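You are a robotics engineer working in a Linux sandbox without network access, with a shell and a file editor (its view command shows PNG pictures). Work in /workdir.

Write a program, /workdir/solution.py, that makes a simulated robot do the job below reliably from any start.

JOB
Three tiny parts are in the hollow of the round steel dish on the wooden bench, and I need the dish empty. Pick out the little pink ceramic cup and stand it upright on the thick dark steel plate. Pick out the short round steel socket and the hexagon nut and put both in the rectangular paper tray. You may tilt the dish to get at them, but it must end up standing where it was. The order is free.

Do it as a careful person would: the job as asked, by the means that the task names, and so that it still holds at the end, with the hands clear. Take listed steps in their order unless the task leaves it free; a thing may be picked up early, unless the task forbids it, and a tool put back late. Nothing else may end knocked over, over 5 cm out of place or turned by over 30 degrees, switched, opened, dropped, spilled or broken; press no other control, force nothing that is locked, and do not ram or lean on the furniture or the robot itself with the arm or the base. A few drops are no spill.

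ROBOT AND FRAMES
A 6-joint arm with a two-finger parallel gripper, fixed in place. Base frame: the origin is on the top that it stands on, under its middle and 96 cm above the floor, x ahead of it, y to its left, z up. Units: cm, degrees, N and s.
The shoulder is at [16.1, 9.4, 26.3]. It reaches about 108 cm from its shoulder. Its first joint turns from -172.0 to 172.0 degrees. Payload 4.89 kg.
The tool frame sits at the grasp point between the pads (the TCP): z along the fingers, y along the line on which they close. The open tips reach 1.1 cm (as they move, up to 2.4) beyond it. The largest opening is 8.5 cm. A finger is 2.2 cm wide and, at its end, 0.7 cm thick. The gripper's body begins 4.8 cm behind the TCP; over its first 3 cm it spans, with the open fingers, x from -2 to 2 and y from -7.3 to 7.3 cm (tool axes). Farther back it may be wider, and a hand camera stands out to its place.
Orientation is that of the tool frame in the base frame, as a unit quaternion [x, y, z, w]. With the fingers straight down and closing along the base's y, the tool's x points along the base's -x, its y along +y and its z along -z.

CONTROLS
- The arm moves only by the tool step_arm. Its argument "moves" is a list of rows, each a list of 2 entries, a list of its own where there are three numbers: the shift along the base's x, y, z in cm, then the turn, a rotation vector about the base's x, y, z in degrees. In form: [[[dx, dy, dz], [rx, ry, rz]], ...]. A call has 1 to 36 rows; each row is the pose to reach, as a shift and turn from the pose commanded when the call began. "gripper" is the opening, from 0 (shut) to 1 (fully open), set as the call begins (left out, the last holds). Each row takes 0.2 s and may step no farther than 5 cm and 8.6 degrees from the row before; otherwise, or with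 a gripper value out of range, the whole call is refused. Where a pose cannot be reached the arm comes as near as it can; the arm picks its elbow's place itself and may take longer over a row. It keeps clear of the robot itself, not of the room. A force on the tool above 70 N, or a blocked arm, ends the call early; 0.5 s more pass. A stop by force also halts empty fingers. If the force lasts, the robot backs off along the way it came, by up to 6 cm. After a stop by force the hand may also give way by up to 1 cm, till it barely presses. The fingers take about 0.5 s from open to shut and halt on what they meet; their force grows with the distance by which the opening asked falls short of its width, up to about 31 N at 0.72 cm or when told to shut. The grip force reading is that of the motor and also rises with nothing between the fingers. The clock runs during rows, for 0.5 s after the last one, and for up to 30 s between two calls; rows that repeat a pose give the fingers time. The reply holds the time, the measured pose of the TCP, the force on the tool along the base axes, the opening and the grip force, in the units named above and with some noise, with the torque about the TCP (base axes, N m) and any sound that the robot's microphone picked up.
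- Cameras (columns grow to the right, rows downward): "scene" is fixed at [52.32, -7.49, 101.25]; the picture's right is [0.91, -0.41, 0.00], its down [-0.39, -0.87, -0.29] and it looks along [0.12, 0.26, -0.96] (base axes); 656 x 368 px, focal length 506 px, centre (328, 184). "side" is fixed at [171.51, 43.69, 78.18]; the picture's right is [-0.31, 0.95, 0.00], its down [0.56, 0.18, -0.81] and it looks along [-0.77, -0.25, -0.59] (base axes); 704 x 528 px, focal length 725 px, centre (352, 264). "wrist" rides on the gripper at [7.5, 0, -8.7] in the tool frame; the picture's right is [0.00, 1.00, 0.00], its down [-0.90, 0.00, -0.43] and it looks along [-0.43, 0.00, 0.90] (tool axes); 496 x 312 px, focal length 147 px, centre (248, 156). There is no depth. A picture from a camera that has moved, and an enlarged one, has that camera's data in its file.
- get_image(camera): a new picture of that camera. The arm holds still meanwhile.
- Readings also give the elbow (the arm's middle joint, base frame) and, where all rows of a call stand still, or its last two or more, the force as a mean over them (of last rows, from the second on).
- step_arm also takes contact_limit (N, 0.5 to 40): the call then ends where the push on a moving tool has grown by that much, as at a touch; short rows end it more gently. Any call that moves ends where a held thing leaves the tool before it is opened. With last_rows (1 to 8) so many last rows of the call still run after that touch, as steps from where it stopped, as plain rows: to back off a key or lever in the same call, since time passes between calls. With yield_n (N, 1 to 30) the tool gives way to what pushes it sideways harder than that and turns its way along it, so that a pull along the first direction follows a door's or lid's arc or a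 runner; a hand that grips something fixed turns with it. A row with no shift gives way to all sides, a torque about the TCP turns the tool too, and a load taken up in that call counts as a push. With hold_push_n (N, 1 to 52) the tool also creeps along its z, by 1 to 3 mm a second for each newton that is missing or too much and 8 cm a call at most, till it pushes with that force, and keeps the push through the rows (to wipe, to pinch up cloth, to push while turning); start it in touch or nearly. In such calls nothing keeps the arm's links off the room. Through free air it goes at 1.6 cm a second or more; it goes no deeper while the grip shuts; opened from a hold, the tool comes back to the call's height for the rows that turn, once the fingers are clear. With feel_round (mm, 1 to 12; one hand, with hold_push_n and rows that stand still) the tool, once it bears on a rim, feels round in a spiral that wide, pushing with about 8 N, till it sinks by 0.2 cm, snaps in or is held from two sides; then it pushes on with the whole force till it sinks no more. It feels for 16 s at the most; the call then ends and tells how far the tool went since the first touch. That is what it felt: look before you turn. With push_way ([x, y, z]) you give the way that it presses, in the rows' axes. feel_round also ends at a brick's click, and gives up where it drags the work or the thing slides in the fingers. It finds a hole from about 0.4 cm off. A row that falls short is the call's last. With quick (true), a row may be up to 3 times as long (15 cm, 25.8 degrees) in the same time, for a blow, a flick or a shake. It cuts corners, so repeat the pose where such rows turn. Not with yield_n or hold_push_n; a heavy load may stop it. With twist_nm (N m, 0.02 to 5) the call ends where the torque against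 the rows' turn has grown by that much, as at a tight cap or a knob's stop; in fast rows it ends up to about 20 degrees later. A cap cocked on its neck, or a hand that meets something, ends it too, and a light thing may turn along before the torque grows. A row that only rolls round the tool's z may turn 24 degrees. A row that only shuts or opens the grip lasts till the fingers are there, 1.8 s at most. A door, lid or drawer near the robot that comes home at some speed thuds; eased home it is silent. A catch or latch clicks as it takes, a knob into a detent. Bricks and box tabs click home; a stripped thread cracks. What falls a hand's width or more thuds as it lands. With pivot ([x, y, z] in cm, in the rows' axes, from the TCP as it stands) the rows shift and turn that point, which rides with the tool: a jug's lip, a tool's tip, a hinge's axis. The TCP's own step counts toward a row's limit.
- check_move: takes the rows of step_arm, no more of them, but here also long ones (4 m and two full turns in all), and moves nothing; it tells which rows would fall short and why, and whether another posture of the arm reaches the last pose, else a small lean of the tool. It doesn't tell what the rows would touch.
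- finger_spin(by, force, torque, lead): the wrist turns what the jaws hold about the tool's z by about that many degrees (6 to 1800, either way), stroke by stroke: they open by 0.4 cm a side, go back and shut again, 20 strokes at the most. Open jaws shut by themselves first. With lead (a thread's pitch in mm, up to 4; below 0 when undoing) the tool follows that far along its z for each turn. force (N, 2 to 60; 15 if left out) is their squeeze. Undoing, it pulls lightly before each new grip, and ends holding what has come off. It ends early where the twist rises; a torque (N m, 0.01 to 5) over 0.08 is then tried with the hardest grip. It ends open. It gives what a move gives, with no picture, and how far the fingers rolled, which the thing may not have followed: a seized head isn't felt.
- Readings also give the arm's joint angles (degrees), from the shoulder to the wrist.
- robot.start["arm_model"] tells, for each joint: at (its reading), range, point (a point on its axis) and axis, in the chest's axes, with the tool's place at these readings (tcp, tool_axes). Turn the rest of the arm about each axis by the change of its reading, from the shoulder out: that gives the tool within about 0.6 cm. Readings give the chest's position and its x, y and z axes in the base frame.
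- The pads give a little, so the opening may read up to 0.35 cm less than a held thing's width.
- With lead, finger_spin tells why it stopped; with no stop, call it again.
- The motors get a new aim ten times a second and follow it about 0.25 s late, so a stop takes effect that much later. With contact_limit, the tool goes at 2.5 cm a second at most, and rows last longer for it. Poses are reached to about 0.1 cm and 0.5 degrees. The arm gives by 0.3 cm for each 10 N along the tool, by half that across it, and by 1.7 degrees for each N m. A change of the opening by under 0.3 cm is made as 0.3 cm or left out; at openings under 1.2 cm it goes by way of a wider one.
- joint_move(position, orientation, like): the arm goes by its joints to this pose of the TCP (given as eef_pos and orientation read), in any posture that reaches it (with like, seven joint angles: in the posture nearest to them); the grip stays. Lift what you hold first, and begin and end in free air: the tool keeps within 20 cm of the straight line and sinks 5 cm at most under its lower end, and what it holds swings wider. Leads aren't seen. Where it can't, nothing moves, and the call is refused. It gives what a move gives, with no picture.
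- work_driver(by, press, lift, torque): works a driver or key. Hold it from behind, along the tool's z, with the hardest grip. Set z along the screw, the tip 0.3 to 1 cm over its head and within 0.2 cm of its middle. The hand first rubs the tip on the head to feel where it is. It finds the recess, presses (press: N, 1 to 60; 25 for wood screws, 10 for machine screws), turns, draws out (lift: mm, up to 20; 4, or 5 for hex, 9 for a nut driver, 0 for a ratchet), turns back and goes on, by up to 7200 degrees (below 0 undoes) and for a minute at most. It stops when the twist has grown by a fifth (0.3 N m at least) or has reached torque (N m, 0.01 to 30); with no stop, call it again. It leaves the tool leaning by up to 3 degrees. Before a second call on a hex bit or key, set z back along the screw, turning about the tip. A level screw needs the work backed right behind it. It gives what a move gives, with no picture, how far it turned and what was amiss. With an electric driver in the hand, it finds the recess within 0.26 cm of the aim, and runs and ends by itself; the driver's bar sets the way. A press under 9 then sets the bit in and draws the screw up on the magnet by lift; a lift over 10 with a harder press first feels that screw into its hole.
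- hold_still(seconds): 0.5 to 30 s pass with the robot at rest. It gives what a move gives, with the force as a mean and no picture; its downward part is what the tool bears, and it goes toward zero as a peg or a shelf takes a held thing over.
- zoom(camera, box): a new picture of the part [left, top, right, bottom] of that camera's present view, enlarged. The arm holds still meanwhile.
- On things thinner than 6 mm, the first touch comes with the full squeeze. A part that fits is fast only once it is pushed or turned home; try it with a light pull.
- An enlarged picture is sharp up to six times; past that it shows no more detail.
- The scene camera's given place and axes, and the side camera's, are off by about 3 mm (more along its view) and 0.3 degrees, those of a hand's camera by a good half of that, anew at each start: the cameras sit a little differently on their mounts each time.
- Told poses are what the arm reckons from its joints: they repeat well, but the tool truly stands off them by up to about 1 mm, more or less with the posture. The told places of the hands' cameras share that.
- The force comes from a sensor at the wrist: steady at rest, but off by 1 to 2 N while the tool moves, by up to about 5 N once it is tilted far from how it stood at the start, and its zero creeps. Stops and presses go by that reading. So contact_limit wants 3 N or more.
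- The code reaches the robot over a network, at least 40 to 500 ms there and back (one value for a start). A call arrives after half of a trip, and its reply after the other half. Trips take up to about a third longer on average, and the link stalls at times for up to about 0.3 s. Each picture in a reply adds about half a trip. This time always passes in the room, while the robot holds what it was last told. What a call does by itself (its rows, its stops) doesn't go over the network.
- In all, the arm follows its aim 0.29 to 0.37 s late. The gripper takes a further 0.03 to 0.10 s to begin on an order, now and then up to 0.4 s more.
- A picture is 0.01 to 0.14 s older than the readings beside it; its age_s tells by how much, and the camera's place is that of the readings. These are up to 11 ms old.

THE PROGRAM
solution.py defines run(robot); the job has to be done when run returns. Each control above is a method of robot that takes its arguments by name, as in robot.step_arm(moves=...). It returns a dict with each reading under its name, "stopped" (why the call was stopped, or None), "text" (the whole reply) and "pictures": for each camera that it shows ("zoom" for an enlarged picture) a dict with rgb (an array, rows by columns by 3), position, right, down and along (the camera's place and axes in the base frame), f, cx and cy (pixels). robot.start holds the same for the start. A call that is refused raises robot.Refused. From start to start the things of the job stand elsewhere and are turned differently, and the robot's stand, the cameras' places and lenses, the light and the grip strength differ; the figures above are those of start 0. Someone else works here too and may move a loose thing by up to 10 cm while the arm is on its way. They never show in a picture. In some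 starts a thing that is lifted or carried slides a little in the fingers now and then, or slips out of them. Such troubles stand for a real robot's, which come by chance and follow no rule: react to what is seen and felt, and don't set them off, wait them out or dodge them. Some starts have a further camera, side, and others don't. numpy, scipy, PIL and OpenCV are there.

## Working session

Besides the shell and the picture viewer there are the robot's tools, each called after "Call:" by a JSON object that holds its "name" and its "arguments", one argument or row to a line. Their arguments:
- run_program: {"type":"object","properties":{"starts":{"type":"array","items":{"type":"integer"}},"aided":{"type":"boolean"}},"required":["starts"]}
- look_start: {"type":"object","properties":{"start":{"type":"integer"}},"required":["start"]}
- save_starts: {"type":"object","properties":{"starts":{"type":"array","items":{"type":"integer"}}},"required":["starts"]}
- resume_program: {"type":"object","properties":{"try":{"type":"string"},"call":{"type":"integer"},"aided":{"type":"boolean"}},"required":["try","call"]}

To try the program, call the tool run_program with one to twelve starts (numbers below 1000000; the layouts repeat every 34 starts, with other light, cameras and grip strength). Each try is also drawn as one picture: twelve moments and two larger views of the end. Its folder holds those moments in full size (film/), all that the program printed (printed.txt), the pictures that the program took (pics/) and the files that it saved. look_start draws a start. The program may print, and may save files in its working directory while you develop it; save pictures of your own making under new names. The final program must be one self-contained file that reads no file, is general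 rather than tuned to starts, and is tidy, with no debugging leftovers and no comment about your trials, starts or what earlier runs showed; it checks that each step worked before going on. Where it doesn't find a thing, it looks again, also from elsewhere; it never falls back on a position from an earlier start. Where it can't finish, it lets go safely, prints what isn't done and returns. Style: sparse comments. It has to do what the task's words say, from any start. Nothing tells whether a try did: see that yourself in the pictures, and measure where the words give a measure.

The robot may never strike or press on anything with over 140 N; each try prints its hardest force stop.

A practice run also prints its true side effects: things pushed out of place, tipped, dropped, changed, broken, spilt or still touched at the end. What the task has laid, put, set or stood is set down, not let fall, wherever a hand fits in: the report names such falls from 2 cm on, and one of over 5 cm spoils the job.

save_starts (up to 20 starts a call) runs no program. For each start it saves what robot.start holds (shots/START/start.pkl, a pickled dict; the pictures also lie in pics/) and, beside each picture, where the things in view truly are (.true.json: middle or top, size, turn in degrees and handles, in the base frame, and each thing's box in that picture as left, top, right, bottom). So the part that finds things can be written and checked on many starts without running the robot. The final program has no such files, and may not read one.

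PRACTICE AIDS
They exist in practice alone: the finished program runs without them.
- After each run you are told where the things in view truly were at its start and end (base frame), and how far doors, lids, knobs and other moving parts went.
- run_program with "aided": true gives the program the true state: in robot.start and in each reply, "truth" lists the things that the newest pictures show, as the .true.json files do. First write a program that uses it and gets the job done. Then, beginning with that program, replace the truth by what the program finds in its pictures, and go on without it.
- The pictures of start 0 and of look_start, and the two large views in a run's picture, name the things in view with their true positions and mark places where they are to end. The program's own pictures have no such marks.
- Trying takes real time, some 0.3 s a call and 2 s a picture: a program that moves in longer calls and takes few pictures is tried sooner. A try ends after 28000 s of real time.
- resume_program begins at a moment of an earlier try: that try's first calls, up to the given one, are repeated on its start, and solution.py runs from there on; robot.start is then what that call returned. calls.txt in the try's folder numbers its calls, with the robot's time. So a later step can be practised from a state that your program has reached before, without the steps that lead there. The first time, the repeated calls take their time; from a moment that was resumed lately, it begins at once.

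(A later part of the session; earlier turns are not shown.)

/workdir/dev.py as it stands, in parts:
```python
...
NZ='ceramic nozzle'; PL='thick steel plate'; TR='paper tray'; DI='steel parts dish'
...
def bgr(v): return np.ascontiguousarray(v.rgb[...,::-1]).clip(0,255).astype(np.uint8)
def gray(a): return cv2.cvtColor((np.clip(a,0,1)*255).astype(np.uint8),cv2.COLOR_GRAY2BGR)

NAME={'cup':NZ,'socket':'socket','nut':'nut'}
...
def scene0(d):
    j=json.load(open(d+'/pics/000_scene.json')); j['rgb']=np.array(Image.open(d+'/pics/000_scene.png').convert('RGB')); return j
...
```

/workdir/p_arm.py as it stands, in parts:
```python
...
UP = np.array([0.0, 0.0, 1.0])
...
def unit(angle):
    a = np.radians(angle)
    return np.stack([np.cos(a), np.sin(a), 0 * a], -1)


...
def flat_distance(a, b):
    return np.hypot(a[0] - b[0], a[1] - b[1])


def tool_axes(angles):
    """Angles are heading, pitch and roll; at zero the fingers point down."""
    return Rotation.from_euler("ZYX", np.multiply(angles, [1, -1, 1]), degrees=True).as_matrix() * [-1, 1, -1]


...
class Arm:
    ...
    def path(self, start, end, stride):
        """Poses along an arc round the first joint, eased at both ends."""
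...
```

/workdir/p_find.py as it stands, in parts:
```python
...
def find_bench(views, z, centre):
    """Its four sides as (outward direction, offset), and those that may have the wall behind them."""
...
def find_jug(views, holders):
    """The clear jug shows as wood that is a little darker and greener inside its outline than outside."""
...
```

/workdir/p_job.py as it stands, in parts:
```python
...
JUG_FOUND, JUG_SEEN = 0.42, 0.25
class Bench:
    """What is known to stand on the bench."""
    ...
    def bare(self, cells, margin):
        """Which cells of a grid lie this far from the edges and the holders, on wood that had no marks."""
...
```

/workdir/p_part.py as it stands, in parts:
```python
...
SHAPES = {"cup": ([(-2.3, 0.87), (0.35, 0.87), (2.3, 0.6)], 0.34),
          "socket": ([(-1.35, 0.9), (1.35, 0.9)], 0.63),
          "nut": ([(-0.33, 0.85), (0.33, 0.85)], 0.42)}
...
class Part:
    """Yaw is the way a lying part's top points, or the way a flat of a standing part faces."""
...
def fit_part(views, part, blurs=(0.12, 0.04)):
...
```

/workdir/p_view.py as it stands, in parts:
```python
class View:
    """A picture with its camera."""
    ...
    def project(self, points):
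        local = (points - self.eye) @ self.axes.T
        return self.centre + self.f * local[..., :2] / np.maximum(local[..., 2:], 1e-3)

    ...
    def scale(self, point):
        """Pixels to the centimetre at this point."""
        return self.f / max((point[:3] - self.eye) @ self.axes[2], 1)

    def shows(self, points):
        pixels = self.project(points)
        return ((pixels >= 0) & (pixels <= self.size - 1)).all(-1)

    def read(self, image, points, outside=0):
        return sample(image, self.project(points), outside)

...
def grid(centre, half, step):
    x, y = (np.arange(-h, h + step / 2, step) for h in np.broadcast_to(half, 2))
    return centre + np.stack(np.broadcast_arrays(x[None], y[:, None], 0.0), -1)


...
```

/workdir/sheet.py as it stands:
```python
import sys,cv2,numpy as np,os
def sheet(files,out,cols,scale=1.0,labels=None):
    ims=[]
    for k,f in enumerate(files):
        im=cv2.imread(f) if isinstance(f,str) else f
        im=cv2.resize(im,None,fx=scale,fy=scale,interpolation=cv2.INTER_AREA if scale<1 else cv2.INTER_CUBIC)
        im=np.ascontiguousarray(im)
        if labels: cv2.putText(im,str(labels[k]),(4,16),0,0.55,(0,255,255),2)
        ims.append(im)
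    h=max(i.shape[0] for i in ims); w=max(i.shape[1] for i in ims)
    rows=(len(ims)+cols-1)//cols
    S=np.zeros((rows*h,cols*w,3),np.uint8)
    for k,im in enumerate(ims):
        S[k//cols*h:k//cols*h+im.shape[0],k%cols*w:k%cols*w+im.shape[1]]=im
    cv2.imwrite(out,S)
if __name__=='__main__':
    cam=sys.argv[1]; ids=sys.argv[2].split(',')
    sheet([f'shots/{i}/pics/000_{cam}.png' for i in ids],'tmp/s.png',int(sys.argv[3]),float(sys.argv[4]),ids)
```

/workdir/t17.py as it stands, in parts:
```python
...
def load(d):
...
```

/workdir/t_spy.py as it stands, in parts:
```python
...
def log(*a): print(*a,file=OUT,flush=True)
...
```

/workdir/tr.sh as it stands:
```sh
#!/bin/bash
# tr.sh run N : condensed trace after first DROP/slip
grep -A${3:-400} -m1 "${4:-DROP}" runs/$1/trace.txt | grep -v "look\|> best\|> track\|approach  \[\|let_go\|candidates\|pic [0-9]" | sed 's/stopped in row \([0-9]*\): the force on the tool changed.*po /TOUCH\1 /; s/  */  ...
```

```bash
cd /workdir && cat > t20.py <<'EOF'
from dev import *
import sys
from multiprocessing import Pool
def groups(d):
    L=pickle.load(open(d+'/log.pkl','rb'))
    for e in L:
        e['view']=v=View(list(e['pics'].values())[0])
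        if 'scene' not in e['pics']: v.eye+=tool_axes(e['pose'][3:])@e['err']
    first=[View(scene0(d))]+[e['view'] for e in L if e['tag'].startswith('survey') and 'look_round' not in e['tag']]
    T=L[0]['truth']; y=T['nut']['yaw']; z0=round(T['nut']['foot_top_z'][0]-1.4,1)
    dd=np.array(T[NZ]['centre'])+3*unit(y)-2*unit(y+90)
    b=Bench(); b.z=[e['z'] for e in L if e['z'] is not None][-1]
    def holders(T): return dict(dish=np.r_[dd[:2],b.z,0],plate=np.r_[T[PL]['centre'][:2],b.z,T[PL]['yaw']],tray=np.r_[T[TR]['centre'][:2],b.z,T[TR]['yaw']])
    b.holders=holders([e for e in L if e['tag'].startswith('locate')][0]['truth'])
    b.first_views=first; b.sides,_=find_bench(first,b.z,b.holders['dish']); sc,j=find_jug(first,b.holders); b.jug=j if sc>JUG_SEEN else None
    G=[];cur=[]
    for e in L:
        if 'scan' in e['tag']:
            wide=e['view'].f<600
            if cur and (len(cur)==3 or (cur[0]['view'].f<600)!=wide): G.append(cur);cur=[]
            cur.append(e)
        elif cur: G.append(cur);cur=[]
    if cur: G.append(cur)
    return b,G,holders,L
if __name__=='__main__':
    b,G,H,L=groups('runs/018_start115')
    for g in G:
        c=np.array(g[-1]['truth']['socket']['centre'])
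        print([int(e['view'].f) for e in g],c,[bool(e['view'].shows(c)) for e in g])
    g=G[0]; V=[e['view'] for e in g]; c=np.array(g[-1]['truth']['socket']['centre']); print(g[-1]['truth']['socket'],b.holders)
    cells=grid(np.r_[c[:2],b.z],12,.3)
    ims=[np.ascontiguousarray(v.read(v.rgb,cells+.6*UP)[...,::-1]).astype(np.uint8) for v in V+b.first_views[:2]]
    w=[gray(v.read(v.wood,cells+.6*UP)) for v in V]+[gray(b.bare(cells,-.7)*1.),gray(b.first_views[0].read(b.first_views[0].wood,cells))]
    cv2.imwrite('tmp/a.png',cv2.resize(np.vstack([np.hstack(ims),np.hstack(w)]),None,fx=3.5,fy=3.5,interpolation=cv2.INTER_NEAREST))
EOF
python t20.py
```

```text
[222, 222, 254] [61.4 15.4 -7.1] [True, True, True]
[557, 564] [61.4 15.4 -7.1] [False, False]
[601] [61.4 15.4 -7.1] [False]
[557, 564] [61.4 15.4 -7.1] [True, True]
[601] [61.4 15.4 -7.1] [True]
[222, 222, 254] [61.4 15.4 -7.1] [True, True, True]
[564, 557] [61.4 15.4 -7.1] [True, True]
[601] [61.4 15.4 -7.1] [True]
[557, 564] [61.4 15.4 -7.1] [True, True]
[601] [61.4 15.4 -7.1] [True]
[220, 222, 254] [61.4 15.4 -7.1] [False, False, False]
[557, 564] [61.4 15.4 -7.1] [False, False]
[601] [61.4 15.4 -7.1] [False]
[525, 525] [61.4 15.4 -7.1] [False, False]
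[601] [61.4 15.4 -7.1] [False]
[229, 229, 277] [61.4 15.4 -7.1] [False, False, False]
[525, 525] [61.4 15.4 -7.1] [False, False]
[601] [61.4 15.4 -7.1] [False]
[557, 564] [61.4 15.4 -7.1] [False, False]
[601] [61.4 15.4 -7.1] [False]
{'name': 'socket', 'centre': [61.4, 15.4, -7.1], 'size': [1.9, 1.8, 2.8], 'yaw': 94.0, 'tilt': 90, 'foot_top_z': [-8.2, -6.0]} {'dish': array([81.6       , 20.        , -7.94717208,  0.        ]), 'plate': array([96.        , 27.6       , -7.94717208, 99.        ]), 'tray': array([ 55.2       ,  12.1       ,  -7.94717208, 121.        ])}
```

View /workdir/tmp/a.png

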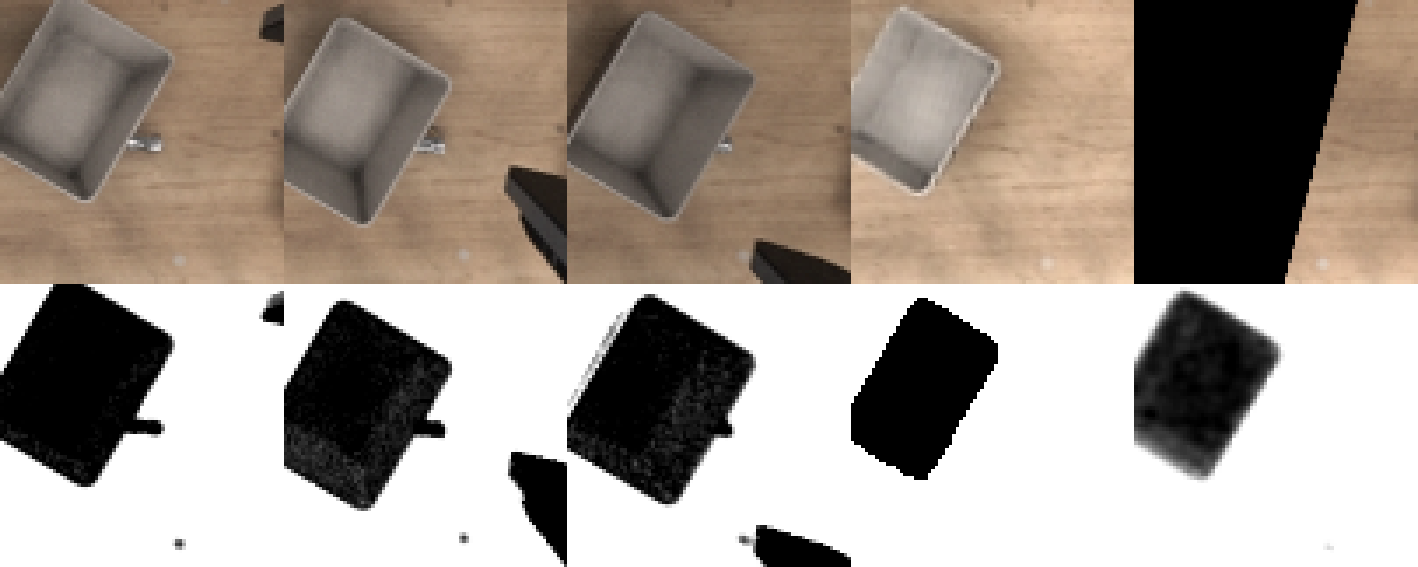

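```bash
cd /workdir && cat > t21.py <<'EOF'
from dev import *
import re,sys,collections
R=collections.defaultdict(list)
for d in sorted(glob.glob('runs/01[1278]_*')+glob.glob('runs/0[2-9]*')):
    if not os.path.exists(d+'/log.pkl'): continue
    L=pickle.load(open(d+'/log.pkl','rb')); k=None
    for l in open(d+'/trace.txt'):
        m=re.match(r'\d+ pic (\d+) (.*)',l)
        if m: k=int(m[1]); tag=m[2]
        if '> candidates' in l:
            e=L[k]; z=e['z']; f=list(e['pics'].values())[0]['f']
            for kind,s,pos,yaw,st in re.findall(r"(\w+)\((-?[\d.]+) \[([^\]]*)\] y(-?\d+) (\w)\)",l):
                p=np.array(pos.split(),float); h=round(p[2]-z,1); where={0:'bench',.4:'tray',1.2:'plate',1.4:'dish'}.get(h,'?')
                if where=='bench' and f<330: where='benchW'
                near={n:flat_distance(p,e['truth'][NAME[n]]['centre']) for n in NAME}
                t=e['truth'][NAME[kind]]; ok=near[kind]<.5 and (abs(t['tilt']-90)<45)==(st=='L')
                if ok or min(near.values())>1.4: R[where,kind,st,ok].append((float(s),d[5:],k))
for key in sorted(R):
    a=R[key]
    if key[3]:
        b={}
        for s,d,k in a: b[d,k]=max(b.get((d,k),0),s)
        a=sorted((s,d,k) for (d,k),s in b.items()); print(key,len(a),'med',a[len(a)//2][0],a[:3])
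    else: a.sort(); print('     ',key,len(a),'p95',a[int(.95*len(a))][0],a[-2:])
EOF
python t21.py; ./tr.sh 018_start132 45
```

```text
      ('bench', 'cup', 'L', np.False_) 9 p95 0.13 [(0.13, '012_start39', 46), (0.13, '012_start44', 21)]
('bench', 'cup', 'L', True) 6 med 0.54 [(0.4, '012_start34', 45), (0.51, '012_start39', 23), (0.52, '012_start39', 46)]
      ('bench', 'cup', 'U', np.False_) 17 p95 0.06 [(0.05, '012_start39', 46), (0.06, '012_start44', 14)]
('bench', 'cup', 'U', True) 8 med 0.48 [(0.36, '012_start37', 12), (0.44, '012_start36', 50), (0.45, '012_start36', 20)]
('bench', 'nut', 'U', True) 1 med 0.54 [(0.54, '011_start2', 31)]
      ('bench', 'socket', 'L', np.False_) 121 p95 0.22 [(0.27, '018_start115', 53), (0.31, '017_start132', 91)]
('bench', 'socket', 'L', True) 15 med 0.34 [(0.24, '017_start132', 46), (0.24, '017_start184', 31), (0.26, '017_start184', 24)]
      ('bench', 'socket', 'U', np.False_) 123 p95 0.14 [(0.15, '017_start132', 99), (0.15, '017_start132', 99)]
('bench', 'socket', 'U', True) 14 med 0.44 [(0.33, '017_start182', 26), (0.35, '017_start182', 52), (0.35, '018_start103', 57)]
      ('benchW', 'cup', 'L', np.False_) 30 p95 0.22 [(0.22, '012_start48', 14), (0.23, '012_start34', 43)]
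('benchW', 'cup', 'L', True) 6 med 0.65 [(0.55, '012_start34', 43), (0.58, '012_start39', 44), (0.64, '012_start39', 21)]
      ('benchW', 'cup', 'U', np.False_) 29 p95 0.13 [(0.13, '012_start44', 12), (0.14, '012_start34', 43)]
('benchW', 'cup', 'U', True) 8 med 0.5 [(0.47, '012_start36', 48), (0.49, '012_start36', 42), (0.49, '012_start36', 66)]
      ('benchW', 'nut', 'L', np.False_) 2 p95 0.41 [(0.35, '011_start2', 29), (0.41, '011_start2', 29)]
      ('benchW', 'nut', 'U', np.False_) 1 p95 0.4 [(0.4, '011_start2', 29)]
('benchW', 'nut', 'U', True) 1 med 0.57 [(0.57, '011_start2', 29)]
      ('benchW', 'socket', 'L', np.False_) 130 p95 0.3 [(0.32, '017_start132', 109), (0.4, '018_start115', 56)]
('benchW', 'socket', 'L', True) 7 med 0.35 [(0.22, '018_start132', 65), (0.28, '018_start104', 32), (0.28, '018_start184', 23)]
      ('benchW', 'socket', 'U', np.False_) 130 p95 0.19 [(0.26, '017_start132', 97), (0.26, '018_start115', 56)]
('benchW', 'socket', 'U', True) 14 med 0.52 [(0.31, '018_start182', 30), (0.42, '017_start182', 24), (0.43, '018_start182', 60)]
      ('dish', 'cup', 'L', np.False_) 139 p95 0.1 [(0.12, '012_start46', 20), (0.12, '017_start52', 8)]
('dish', 'cup', 'L', True) 4 med 0.56 [(0.53, '012_start34', 16), (0.54, '012_start48', 20), (0.56, '012_start34', 20)]
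      ('dish', 'cup', 'U', np.False_) 128 p95 0.03 [(0.07, '012_start39', 16), (0.08, '012_start48', 20)]
('dish', 'cup', 'U', True) 71 med 0.53 [(0.4, '011_start4', 5), (0.42, '011_start32', 5), (0.42, '011_start7', 5)]
      ('dish', 'nut', 'L', np.False_) 374 p95 0.39 [(0.41, '012_start52', 21), (0.41, '012_start52', 51)]
      ('dish', 'nut', 'U', np.False_) 146 p95 0.14 [(0.16, '012_start48', 36), (0.18, '012_start48', 5)]
('dish', 'nut', 'U', True) 189 med 0.42 [(0.36, '012_start34', 16), (0.37, '012_start34', 5), (0.38, '011_start1', 25)]
      ('dish', 'socket', 'L', np.False_) 181 p95 0.21 [(0.23, '012_start48', 36), (0.23, '017_start125', 17)]
('dish', 'socket', 'L', True) 1 med 0.34 [(0.34, '017_start146', 27)]
      ('dish', 'socket', 'U', np.False_) 118 p95 0.14 [(0.19, '017_start214', 22), (0.19, '017_start214', 37)]
('dish', 'socket', 'U', True) 126 med 0.34 [(0.26, '012_start37', 21), (0.27, '012_start48', 20), (0.29, '011_start32', 5)]
      ('plate', 'cup', 'L', np.False_) 49 p95 0.11 [(0.11, '018_start132', 98), (0.11, '018_start132', 101)]
      ('plate', 'cup', 'U', np.False_) 17 p95 0.07 [(0.05, '012_start44', 85), (0.07, '018_start104', 15)]
('plate', 'cup', 'U', True) 80 med 0.53 [(0.37, '017_start182', 15), (0.38, '018_start182', 15), (0.42, '017_start125', 15)]
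      ('plate', 'socket', 'L', np.False_) 73 p95 0.36 [(0.36, '012_start44', 78), (0.36, '012_start44', 104)]
      ('plate', 'socket', 'U', np.False_) 71 p95 0.17 [(0.2, '017_start132', 79), (0.21, '017_start132', 71)]
('plate', 'socket', 'U', True) 7 med 0.43 [(0.43, '012_start44', 41), (0.43, '012_start44', 78), (0.43, '012_start44', 85)]
      ('tray', 'nut', 'L', np.False_) 68 p95 0.44 [(0.48, '011_start28', 30), (0.6, '017_start125', 36)]
      ('tray', 'nut', 'U', np.False_) 18 p95 0.25 [(0.2, '018_start103', 47), (0.25, '011_start1', 33)]
('tray', 'nut', 'U', True) 54 med 0.54 [(0.46, '018_start214', 42), (0.48, '017_start184', 76), (0.48, '018_start132', 70)]
      ('tray', 'socket', 'L', np.False_) 97 p95 0.27 [(0.3, '017_start125', 29), (0.3, '017_start125', 36)]
('tray', 'socket', 'L', True) 18 med 0.36 [(0.23, '017_start199', 31), (0.27, '017_start199', 39), (0.32, '018_start184', 33)]
      ('tray', 'socket', 'U', np.False_) 83 p95 0.13 [(0.14, '017_start125', 22), (0.21, '011_start32', 23)]
('tray', 'socket', 'U', True) 52 med 0.45 [(0.38, '018_start120', 38), (0.39, '018_start120', 31), (0.4, '012_start34', 41)]
DROP socket 8 13
MOVED paper tray [23.7, -19.1, 2.5] -> [23.9, -18.4, 2.5] tilt 0 in put/approach tcp [23.12, -22.1, 10.54]
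SLIDE socket put/approach [-0.1 -0.03 1.35] [-3.57 1.17 9.31] at [23.5, -24.5, 0.8] tilt 90 w 0.0
68 117.8 put/approach [23.12, -22.1, 10.54] [-102. -8. -2.] [-0.6, -1.4, -0.7] 0.0 dropped [-3.57 1.17 9.31] 90
 > inspect ['tray'] {} 2.5s
 > scan ['socket'] {'socket': 'socket(0.42 [ 23.1 -24.6 0.07] y99 L)'} 6.7s
104 161.2 pick/grip [17.04, -31.15, 15.86] [-55. 10. 0.] [-0.3, 0.6, 0.1] 3.37 
 > approach ['socket'] None 0.0s
105 162.7 pick/grip [17.04, -31.15, 15.86] [-55. 10. 0.] [0.1, 0.4, -0.2] 2.65 
 > approach ['socket'] None 0.0s
106 164.2 pick/grip [17.04, -31.15, 15.85] [-55. 10. 0.] [-0.4, 0.8, -0.1] 3.76 
 > approach ['socket'] None 0.0s
 > scan ['socket'] {} 11.7s
 > inspect ['tray'] {} 4.4s
 > inspect ['dish'] {'nut': 'nut(0.41 [ 16.91 -36.49 1.47] y-3 U)'} 3.3s
 > inspect ['plate'] {'cup': 'cup(0.54 [ 32.3 -63.7 1.27] y0 U)'} 5.9s
 > scan ['socket'] {'socket': 'socket(0.39 [ 23.1 -24.59 0.07] y99 L)'} 5.6s
185 268.3 pick/grip [17.27, -30.88, 15.8] [-54. 10. 0.] [0.8, 0.4, 0.2] 3.28 
 > approach ['socket'] None 0.0s
186 269.8 pick/grip [17.27, -30.88, 15.8] [-54. 10. 0.] [0.7, 0.1, 0.2] 2.59 
188 272.4 pick/approach [23.14, -25.22, 10.57] [-81. -0. 0.] [-0.4, -0.6, -0.2] 2.59 
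 > approach ['socket'] [23.2, -25.18, 2.73, 278.95, 0.0, 0.0] 0.0s
189 274.9 pick [23.17, -25.14, 7.36] [-81. 0. -0.] [0.0, -0.2, -0.3] 2.59 stopped in row 6: the force on the tool changed by as much as was asked; the commanded pos 
 > inspect ['dish'] {'nut': 'nut(0.43 [ 16.9 -36.46 1.47] y4 U)'} 2.7s
199 289.4 pick/grip [17.32, -43.07, 14.38] [-70. -0. -0.] [0.3, 0.7, 0.0] 3.37 
201 292.5 pick/approach [16.95, -36.48, 10.61] [-36. -0. 0.] [-0.3, 0.0, 0.6] 3.37 
 > approach ['nut'] [16.9, -36.46, 4.06, 324.31, 0.0, 0.0] 0.3s
202 295.3 pick [16.87, -36.43, 6.19] [-36. -0. 0.] [-1.0, -0.3, 0.7] 3.37 
 > fit_part nut(0.39 [ 16.86 -36.45 1.47] y-2 U) 0.1s
204 297.8 pick [16.87, -36.47, 4.06] [-36. -0. 0.] [0.1, 0.5, 0.1] 3.37 
 > fit_part nut(0.38 [ 16.84 -36.44 1.47] y2 U) 0.1s
206 299.8 pick/grip [16.87, -36.47, 4.06] [-36. -0. 0.] [-0.2, 0.6, 0.3] 1.64 
207 302.2 pick/rise [16.89, -36.49, 10.56] [-36. -0. 0.] [-0.4, 0.0, -0.5] 1.64 [-0.1 0.06 2.26] 0
 > measure_hold . 0.0s
209 306.8 put/approach [24.23, -17.28, 10.58] [-104. -17. -4.] [-0.6, -0.1, -1.1] 1.64 [-0.09 -0.02 2.25] 17
 > measure_hold . 0.0s
211 311.0 put/set_down [24.28, -17.18, 5.29] [-104. -17. -4.] [-0.4, 0.5, 0.0] 1.64 [-0.08 0.04 2.26] 17
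212 314.3 put/set_down [24.16, -17.25, 3.21] [-104. -17. -4.] [-0.2, -0.1, -0.1] 1.64 TOUCH13 [-0.13 -0.03 2.27] 16
213 315.6 put/set_down [24.17, -17.21, 3.31] [-104. -17. -4.] [-0.8, 0.2, -1.2] 1.64 [-0.17 -0.04 2.26] 16
214 317.2 put/set_down/grip [24.17, -17.22, 3.3] [-104. -17. -4.] [-0.5, 0.0, -0.9] 2.72 [-0.15 -0.04 2.57] 0
215 319.6 put/set_down/rise [24.19, -17.2, 10.63] [-104. -17. -4.] [0.1, 0.0, -0.9] 2.75 
216 321.4 put/set_down/grip [24.19, -17.21, 10.62] [-104. -17. -4.] [0.4, 0.4, -0.6] 8.51 
 > inspect ['tray'] {'nut': 'nut(0.54 [ 24.1 -16.55 0.47] y-11 U)'} 3.3s
 > scan ['socket'] {} 5.5s
 > inspect ['tray'] {'nut': 'nut(0.48 [ 24.11 -16.56 0.47] y27 U)'} 4.6s
```

```bash
cd /workdir && cat > t22.py <<'EOF'
from dev import *
import re,sys,collections
from multiprocessing import Pool
def cands(d):
    L=pickle.load(open(d+'/log.pkl','rb')); k=None; cur=[]; used=False; out=[]
    def V(k):
        e=L[k]
        if 'view' not in e:
            e['view']=View(list(e['pics'].values())[0]); e['view'].eye+=tool_axes(e['pose'][3:])@e['err']
        return e['view']
    for l in open(d+'/trace.txt'):
        m=re.match(r'\d+ pic (\d+) (.*)',l)
        if m:
            k=int(m[1]); tag=m[2]
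            if used and 'scan' in tag: cur=[]
            used=False
            if 'look' in tag and ('inspect' in tag or 'scan' in tag): cur.append(k)
        if '> inspect' in l or '> scan' in l: cur=[]
        if '> candidates' in l:
            used=True; e=L[k]; z=e['z']; f=list(e['pics'].values())[0]['f']
            for kind,s,pos,yaw,st in re.findall(r"(\w+)\((-?[\d.]+) \[([^\]]*)\] y(-?\d+) (\w)\)",l):
                p=np.array(pos.split(),float); h=round(p[2]-z,1); where={0:'bench',.4:'tray',1.2:'plate',1.4:'dish'}.get(h,'?')
                if where=='bench' and f<330: where='benchW'
                near={n:flat_distance(p,e['truth'][NAME[n]]['centre']) for n in NAME}
                t=e['truth'][NAME[kind]]; ok=near[kind]<.5 and (abs(t['tilt']-90)<45)==(st=='L')
                cross=min([near[n] for n in near if n!=kind])<1.4
                if ok or near[kind]>1.4: out.append((where,Part(kind,p,float(yaw),st=='L',float(s)),bool(ok),cross,[V(j) for j in cur[-3:]],d[5:],k))
    return out
def crop(v,p):
    c=v.project(p.middle); s=v.scale(p.middle); M=np.array([[1,0,-c[0]],[0,1,-c[1]]])*(18/s); M[:,2]+=48
    return cv2.warpAffine(bgr(v),M,(96,96),flags=cv2.INTER_CUBIC)
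def job(d):
    o=[]
    for where,p,ok,cross,V,d,k in cands(d):
        if p.kind=='socket' and p.lying and not cross and (ok or p.score>.22) and where!='benchW':
            im=np.vstack([crop(v,p) for v in V[:2]]); cv2.putText(im,f'{where[0]}{p.score:.2f}',(2,12),0,.45,(0,255,0) if ok else (0,0,255),1); o.append((ok,where,d,tuple(p.foot.round()),im))
    return o
if __name__=='__main__':
    D=[d for d in sorted(glob.glob('runs/01[78]_*')+glob.glob('runs/012_start44')) if os.path.exists(d+'/log.pkl')]
    o=sum(Pool(2).map(job,D),[]); seen={}
    for x in o: seen.setdefault(x[:4],x[4])
    ims=[seen[k] for k in sorted(seen,key=lambda k:k[:2])]; print(len(ims)); ims+=[ims[0]*0]*(-len(ims)%15)
    cv2.imwrite('tmp/a.png',np.vstack([np.hstack(ims[k:k+15]) for k in range(0,len(ims),15)]))
EOF
OMP_NUM_THREADS=1 python t22.py
```

```text
37
```

View /workdir/tmp/a.png

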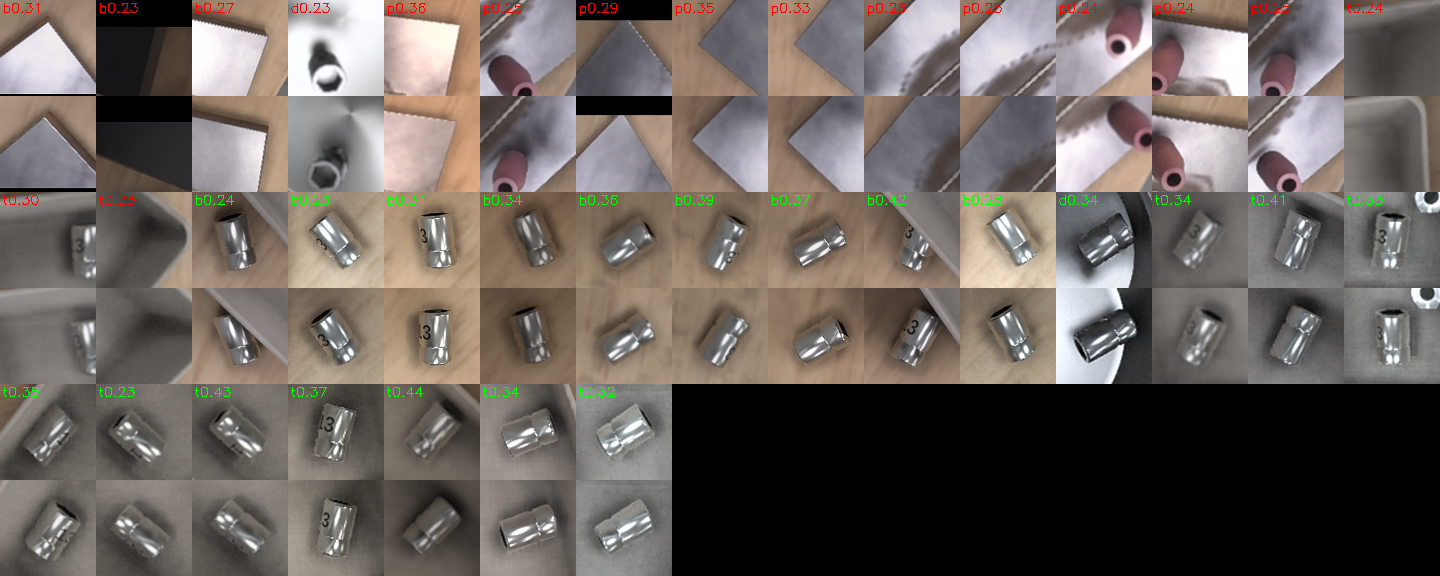

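```bash
cd /workdir && cat > t23.py <<'EOF'
from t22 import *
def feat(V,p):
    ax=p.axes; end=-SHAPES[p.kind][0][0][0]
    body=np.array([p.middle+h*end*ax[2]+r*(np.cos(a)*ax[0]+np.sin(a)*ax[1]) for h in np.linspace(-.7,.7,7) for a,r in zip(np.arange(9)*2.4,.55*np.sqrt((np.arange(9)+.5)/9))])
    sd=[v.read(v.tint,body)[:,0].std() if v.shows(body).all() else 0 for v in V]
    return np.sort(sd)[-2:].mean()
def job(d):
    return [(where,p.kind,p.lying,ok,p.score,float(feat(V,p)),d,k) for where,p,ok,cross,V,d,k in cands(d) if p.kind!='cup' and not cross and (ok or p.score>.15) and len(V)>1]
if __name__=='__main__':
    D=[d for d in sorted(glob.glob('runs/01[178]_*')+glob.glob('runs/012_start44')) if os.path.exists(d+'/log.pkl')]
    o=sum(Pool(2).map(job,D),[]); R=collections.defaultdict(list)
    for x in o: R[x[:4]].append(x[4:])
    for key in sorted(R):
        a=np.array([x[:2] for x in R[key]]); print('' if key[3] else '      ',key,len(a),'score',np.percentile(a[:,0],[0,50,100]).round(2),'sd',np.percentile(a[:,1],[0,10,50,90,100]).round(2),'prod',np.percentile(a[:,0]*np.clip(a[:,1]/.2,0,1),[0,50,95,100]).round(2))
EOF
OMP_NUM_THREADS=1 python t23.py
```

```text
 ('bench', 'nut', False, True) 1 score [0.54 0.54 0.54] sd [0.51 0.51 0.51 0.51 0.51] prod [0.54 0.54 0.54 0.54]
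 ('bench', 'socket', False, True) 16 score [0.33 0.42 0.52] sd [0.29 0.3  0.38 0.46 0.5 ] prod [0.33 0.42 0.52 0.52]
       ('bench', 'socket', True, False) 18 score [0.16 0.2  0.31] sd [0.01 0.05 0.12 0.27 0.52] prod [0.02 0.12 0.17 0.2 ]
 ('bench', 'socket', True, True) 15 score [0.24 0.34 0.42] sd [0.23 0.28 0.3  0.32 0.39] prod [0.24 0.34 0.41 0.42]
       ('benchW', 'nut', False, False) 1 score [0.4 0.4 0.4] sd [0.02 0.02 0.02 0.02 0.02] prod [0.04 0.04 0.04 0.04]
 ('benchW', 'nut', False, True) 1 score [0.57 0.57 0.57] sd [0.41 0.41 0.41 0.41 0.41] prod [0.57 0.57 0.57 0.57]
       ('benchW', 'nut', True, False) 2 score [0.35 0.38 0.41] sd [0.07 0.08 0.12 0.16 0.17] prod [0.14 0.22 0.29 0.3 ]
       ('benchW', 'socket', False, False) 44 score [0.16 0.16 0.26] sd [0.03 0.08 0.37 0.47 0.52] prod [0.03 0.16 0.2  0.26]
 ('benchW', 'socket', False, True) 14 score [0.31 0.52 0.59] sd [0.09 0.11 0.23 0.3  0.34] prod [0.25 0.48 0.56 0.59]
       ('benchW', 'socket', True, False) 127 score [0.16 0.23 0.4 ] sd [0.   0.04 0.19 0.54 0.57] prod [0.   0.18 0.28 0.31]
 ('benchW', 'socket', True, True) 7 score [0.22 0.35 0.47] sd [0.21 0.21 0.25 0.29 0.3 ] prod [0.22 0.35 0.44 0.47]
 ('dish', 'nut', False, True) 138 score [0.38 0.42 0.52] sd [0.15 0.19 0.22 0.33 0.55] prod [0.3  0.42 0.47 0.52]
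       ('dish', 'nut', True, False) 269 score [0.16 0.2  0.38] sd [0.03 0.05 0.2  0.35 0.37] prod [0.02 0.17 0.25 0.27]
       ('dish', 'socket', False, False) 4 score [0.16 0.18 0.19] sd [0.35 0.35 0.36 0.36 0.37] prod [0.16 0.18 0.19 0.19]
 ('dish', 'socket', False, True) 81 score [0.29 0.34 0.42] sd [0.22 0.32 0.38 0.41 0.45] prod [0.29 0.34 0.38 0.42]
       ('dish', 'socket', True, False) 32 score [0.16 0.19 0.23] sd [0.02 0.03 0.36 0.39 0.4 ] prod [0.02 0.18 0.21 0.23]
 ('dish', 'socket', True, True) 1 score [0.34 0.34 0.34] sd [0.37 0.37 0.37 0.37 0.37] prod [0.34 0.34 0.34 0.34]
       ('plate', 'socket', False, False) 5 score [0.16 0.17 0.21] sd [0.06 0.06 0.1  0.5  0.5 ] prod [0.05 0.08 0.21 0.21]
 ('plate', 'socket', False, True) 7 score [0.43 0.43 0.45] sd [0.15 0.15 0.15 0.16 0.17] prod [0.32 0.33 0.36 0.36]
       ('plate', 'socket', True, False) 72 score [0.18 0.24 0.36] sd [0.03 0.03 0.1  0.19 0.22] prod [0.03 0.12 0.21 0.22]
       ('tray', 'nut', False, False) 3 score [0.16 0.2  0.25] sd [0.09 0.09 0.09 0.11 0.11] prod [0.09 0.09 0.12 0.12]
 ('tray', 'nut', False, True) 48 score [0.46 0.54 0.61] sd [0.4  0.48 0.51 0.55 0.6 ] prod [0.46 0.54 0.59 0.61]
       ('tray', 'nut', True, False) 60 score [0.18 0.23 0.6 ] sd [0.03 0.04 0.06 0.09 0.14] prod [0.04 0.07 0.18 0.24]
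       ('tray', 'socket', False, False) 1 score [0.21 0.21 0.21] sd [0.15 0.15 0.15 0.15 0.15] prod [0.16 0.16 0.16 0.16]
 ('tray', 'socket', False, True) 40 score [0.38 0.46 0.53] sd [0.19 0.21 0.25 0.3  0.35] prod [0.38 0.46 0.51 0.53]
       ('tray', 'socket', True, False) 42 score [0.16 0.19 0.3 ] sd [0.03 0.04 0.06 0.16 0.2 ] prod [0.03 0.06 0.21 0.26]
 ('tray', 'socket', True, True) 18 score [0.23 0.36 0.44] sd [0.18 0.22 0.23 0.28 0.3 ] prod [0.23 0.36 0.43 0.44]
```

```bash
cd /workdir && cat > t24.py <<'EOF'
from t22 import *
import dev
P={'old':[(-1.35,.9),(1.35,.9)],'mid':[(-1.35,.85),(1.35,.85)],'a':[(-1.35,.78),(-.4,.78),(-.3,.9),(1.35,.9)],'b':[(-1.35,.8),(-.3,.82),(1.35,.9)],'c':[(-1.35,.76),(1.35,.92)],'d':[(-1.3,.75),(-.35,.78),(-.25,.88),(1.35,.88)]}
Part.rise=property(lambda s:.9 if s.lying else 1.35)
def job(d):
    o=[];seen=set()
    for where,p,ok,cross,V,d,k in cands(d):
        key=(where,p.lying,tuple(p.foot.round()))
        if p.kind=='socket' and not cross and (ok or p.score>.22) and len(V)>1 and where!='benchW' and key not in seen:
            seen.add(key); r=[]
            for n in P:
                SHAPES['socket']=(P[n],.63); r.append(max(fit_part(V,Part('socket',p.foot,p.yaw+a,p.lying)).score for a in ((0,180) if p.lying else (0,))))
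            o.append((where,p.lying,ok,r))
    return o
if __name__=='__main__':
    D=[d for d in sorted(glob.glob('runs/01[78]_*')+glob.glob('runs/012_start44')) if os.path.exists(d+'/log.pkl')]
    o=sum(Pool(2).map(job,D),[]); R=collections.defaultdict(list); print(list(P))
    for x in o: R[x[:3]].append(x[3])
    for key in sorted(R):
        a=np.array(R[key]); print('' if key[2] else '      ',key,len(a),'mean',a.mean(0).round(2),'ext',(a.min(0) if key[2] else a.max(0)).round(2))
EOF
OMP_NUM_THREADS=1 python t24.py
```

```text
['old', 'mid', 'a', 'b', 'c', 'd']
 ('bench', False, True) 9 mean [0.43 0.43 0.42 0.44 0.41 0.45] ext [0.35 0.34 0.33 0.34 0.31 0.36]
       ('bench', True, False) 3 mean [0.27 0.28 0.25 0.27 0.28 0.26] ext [0.31 0.31 0.29 0.31 0.31 0.29]
 ('bench', True, True) 9 mean [0.33 0.35 0.33 0.35 0.35 0.33] ext [0.24 0.27 0.26 0.27 0.27 0.26]
 ('dish', False, True) 32 mean [0.34 0.34 0.31 0.32 0.3  0.3 ] ext [0.29 0.3  0.27 0.28 0.27 0.27]
       ('dish', True, False) 1 mean [0.23 0.23 0.23 0.23 0.24 0.23] ext [0.23 0.23 0.23 0.23 0.24 0.23]
 ('dish', True, True) 1 mean [0.35 0.33 0.35 0.36 0.37 0.34] ext [0.35 0.33 0.35 0.36 0.37 0.34]
 ('plate', False, True) 1 mean [0.43 0.4  0.39 0.39 0.39 0.4 ] ext [0.43 0.4  0.39 0.39 0.39 0.4 ]
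       ('plate', True, False) 10 mean [0.28 0.28 0.27 0.27 0.28 0.27] ext [0.35 0.35 0.35 0.36 0.37 0.35]
 ('tray', False, True) 13 mean [0.45 0.43 0.4  0.41 0.39 0.4 ] ext [0.38 0.37 0.32 0.34 0.31 0.32]
       ('tray', True, False) 3 mean [0.26 0.26 0.26 0.27 0.27 0.27] ext [0.3  0.3  0.29 0.3  0.3  0.29]
 ('tray', True, True) 10 mean [0.36 0.35 0.36 0.36 0.37 0.35] ext [0.23 0.24 0.31 0.28 0.3  0.27]
```

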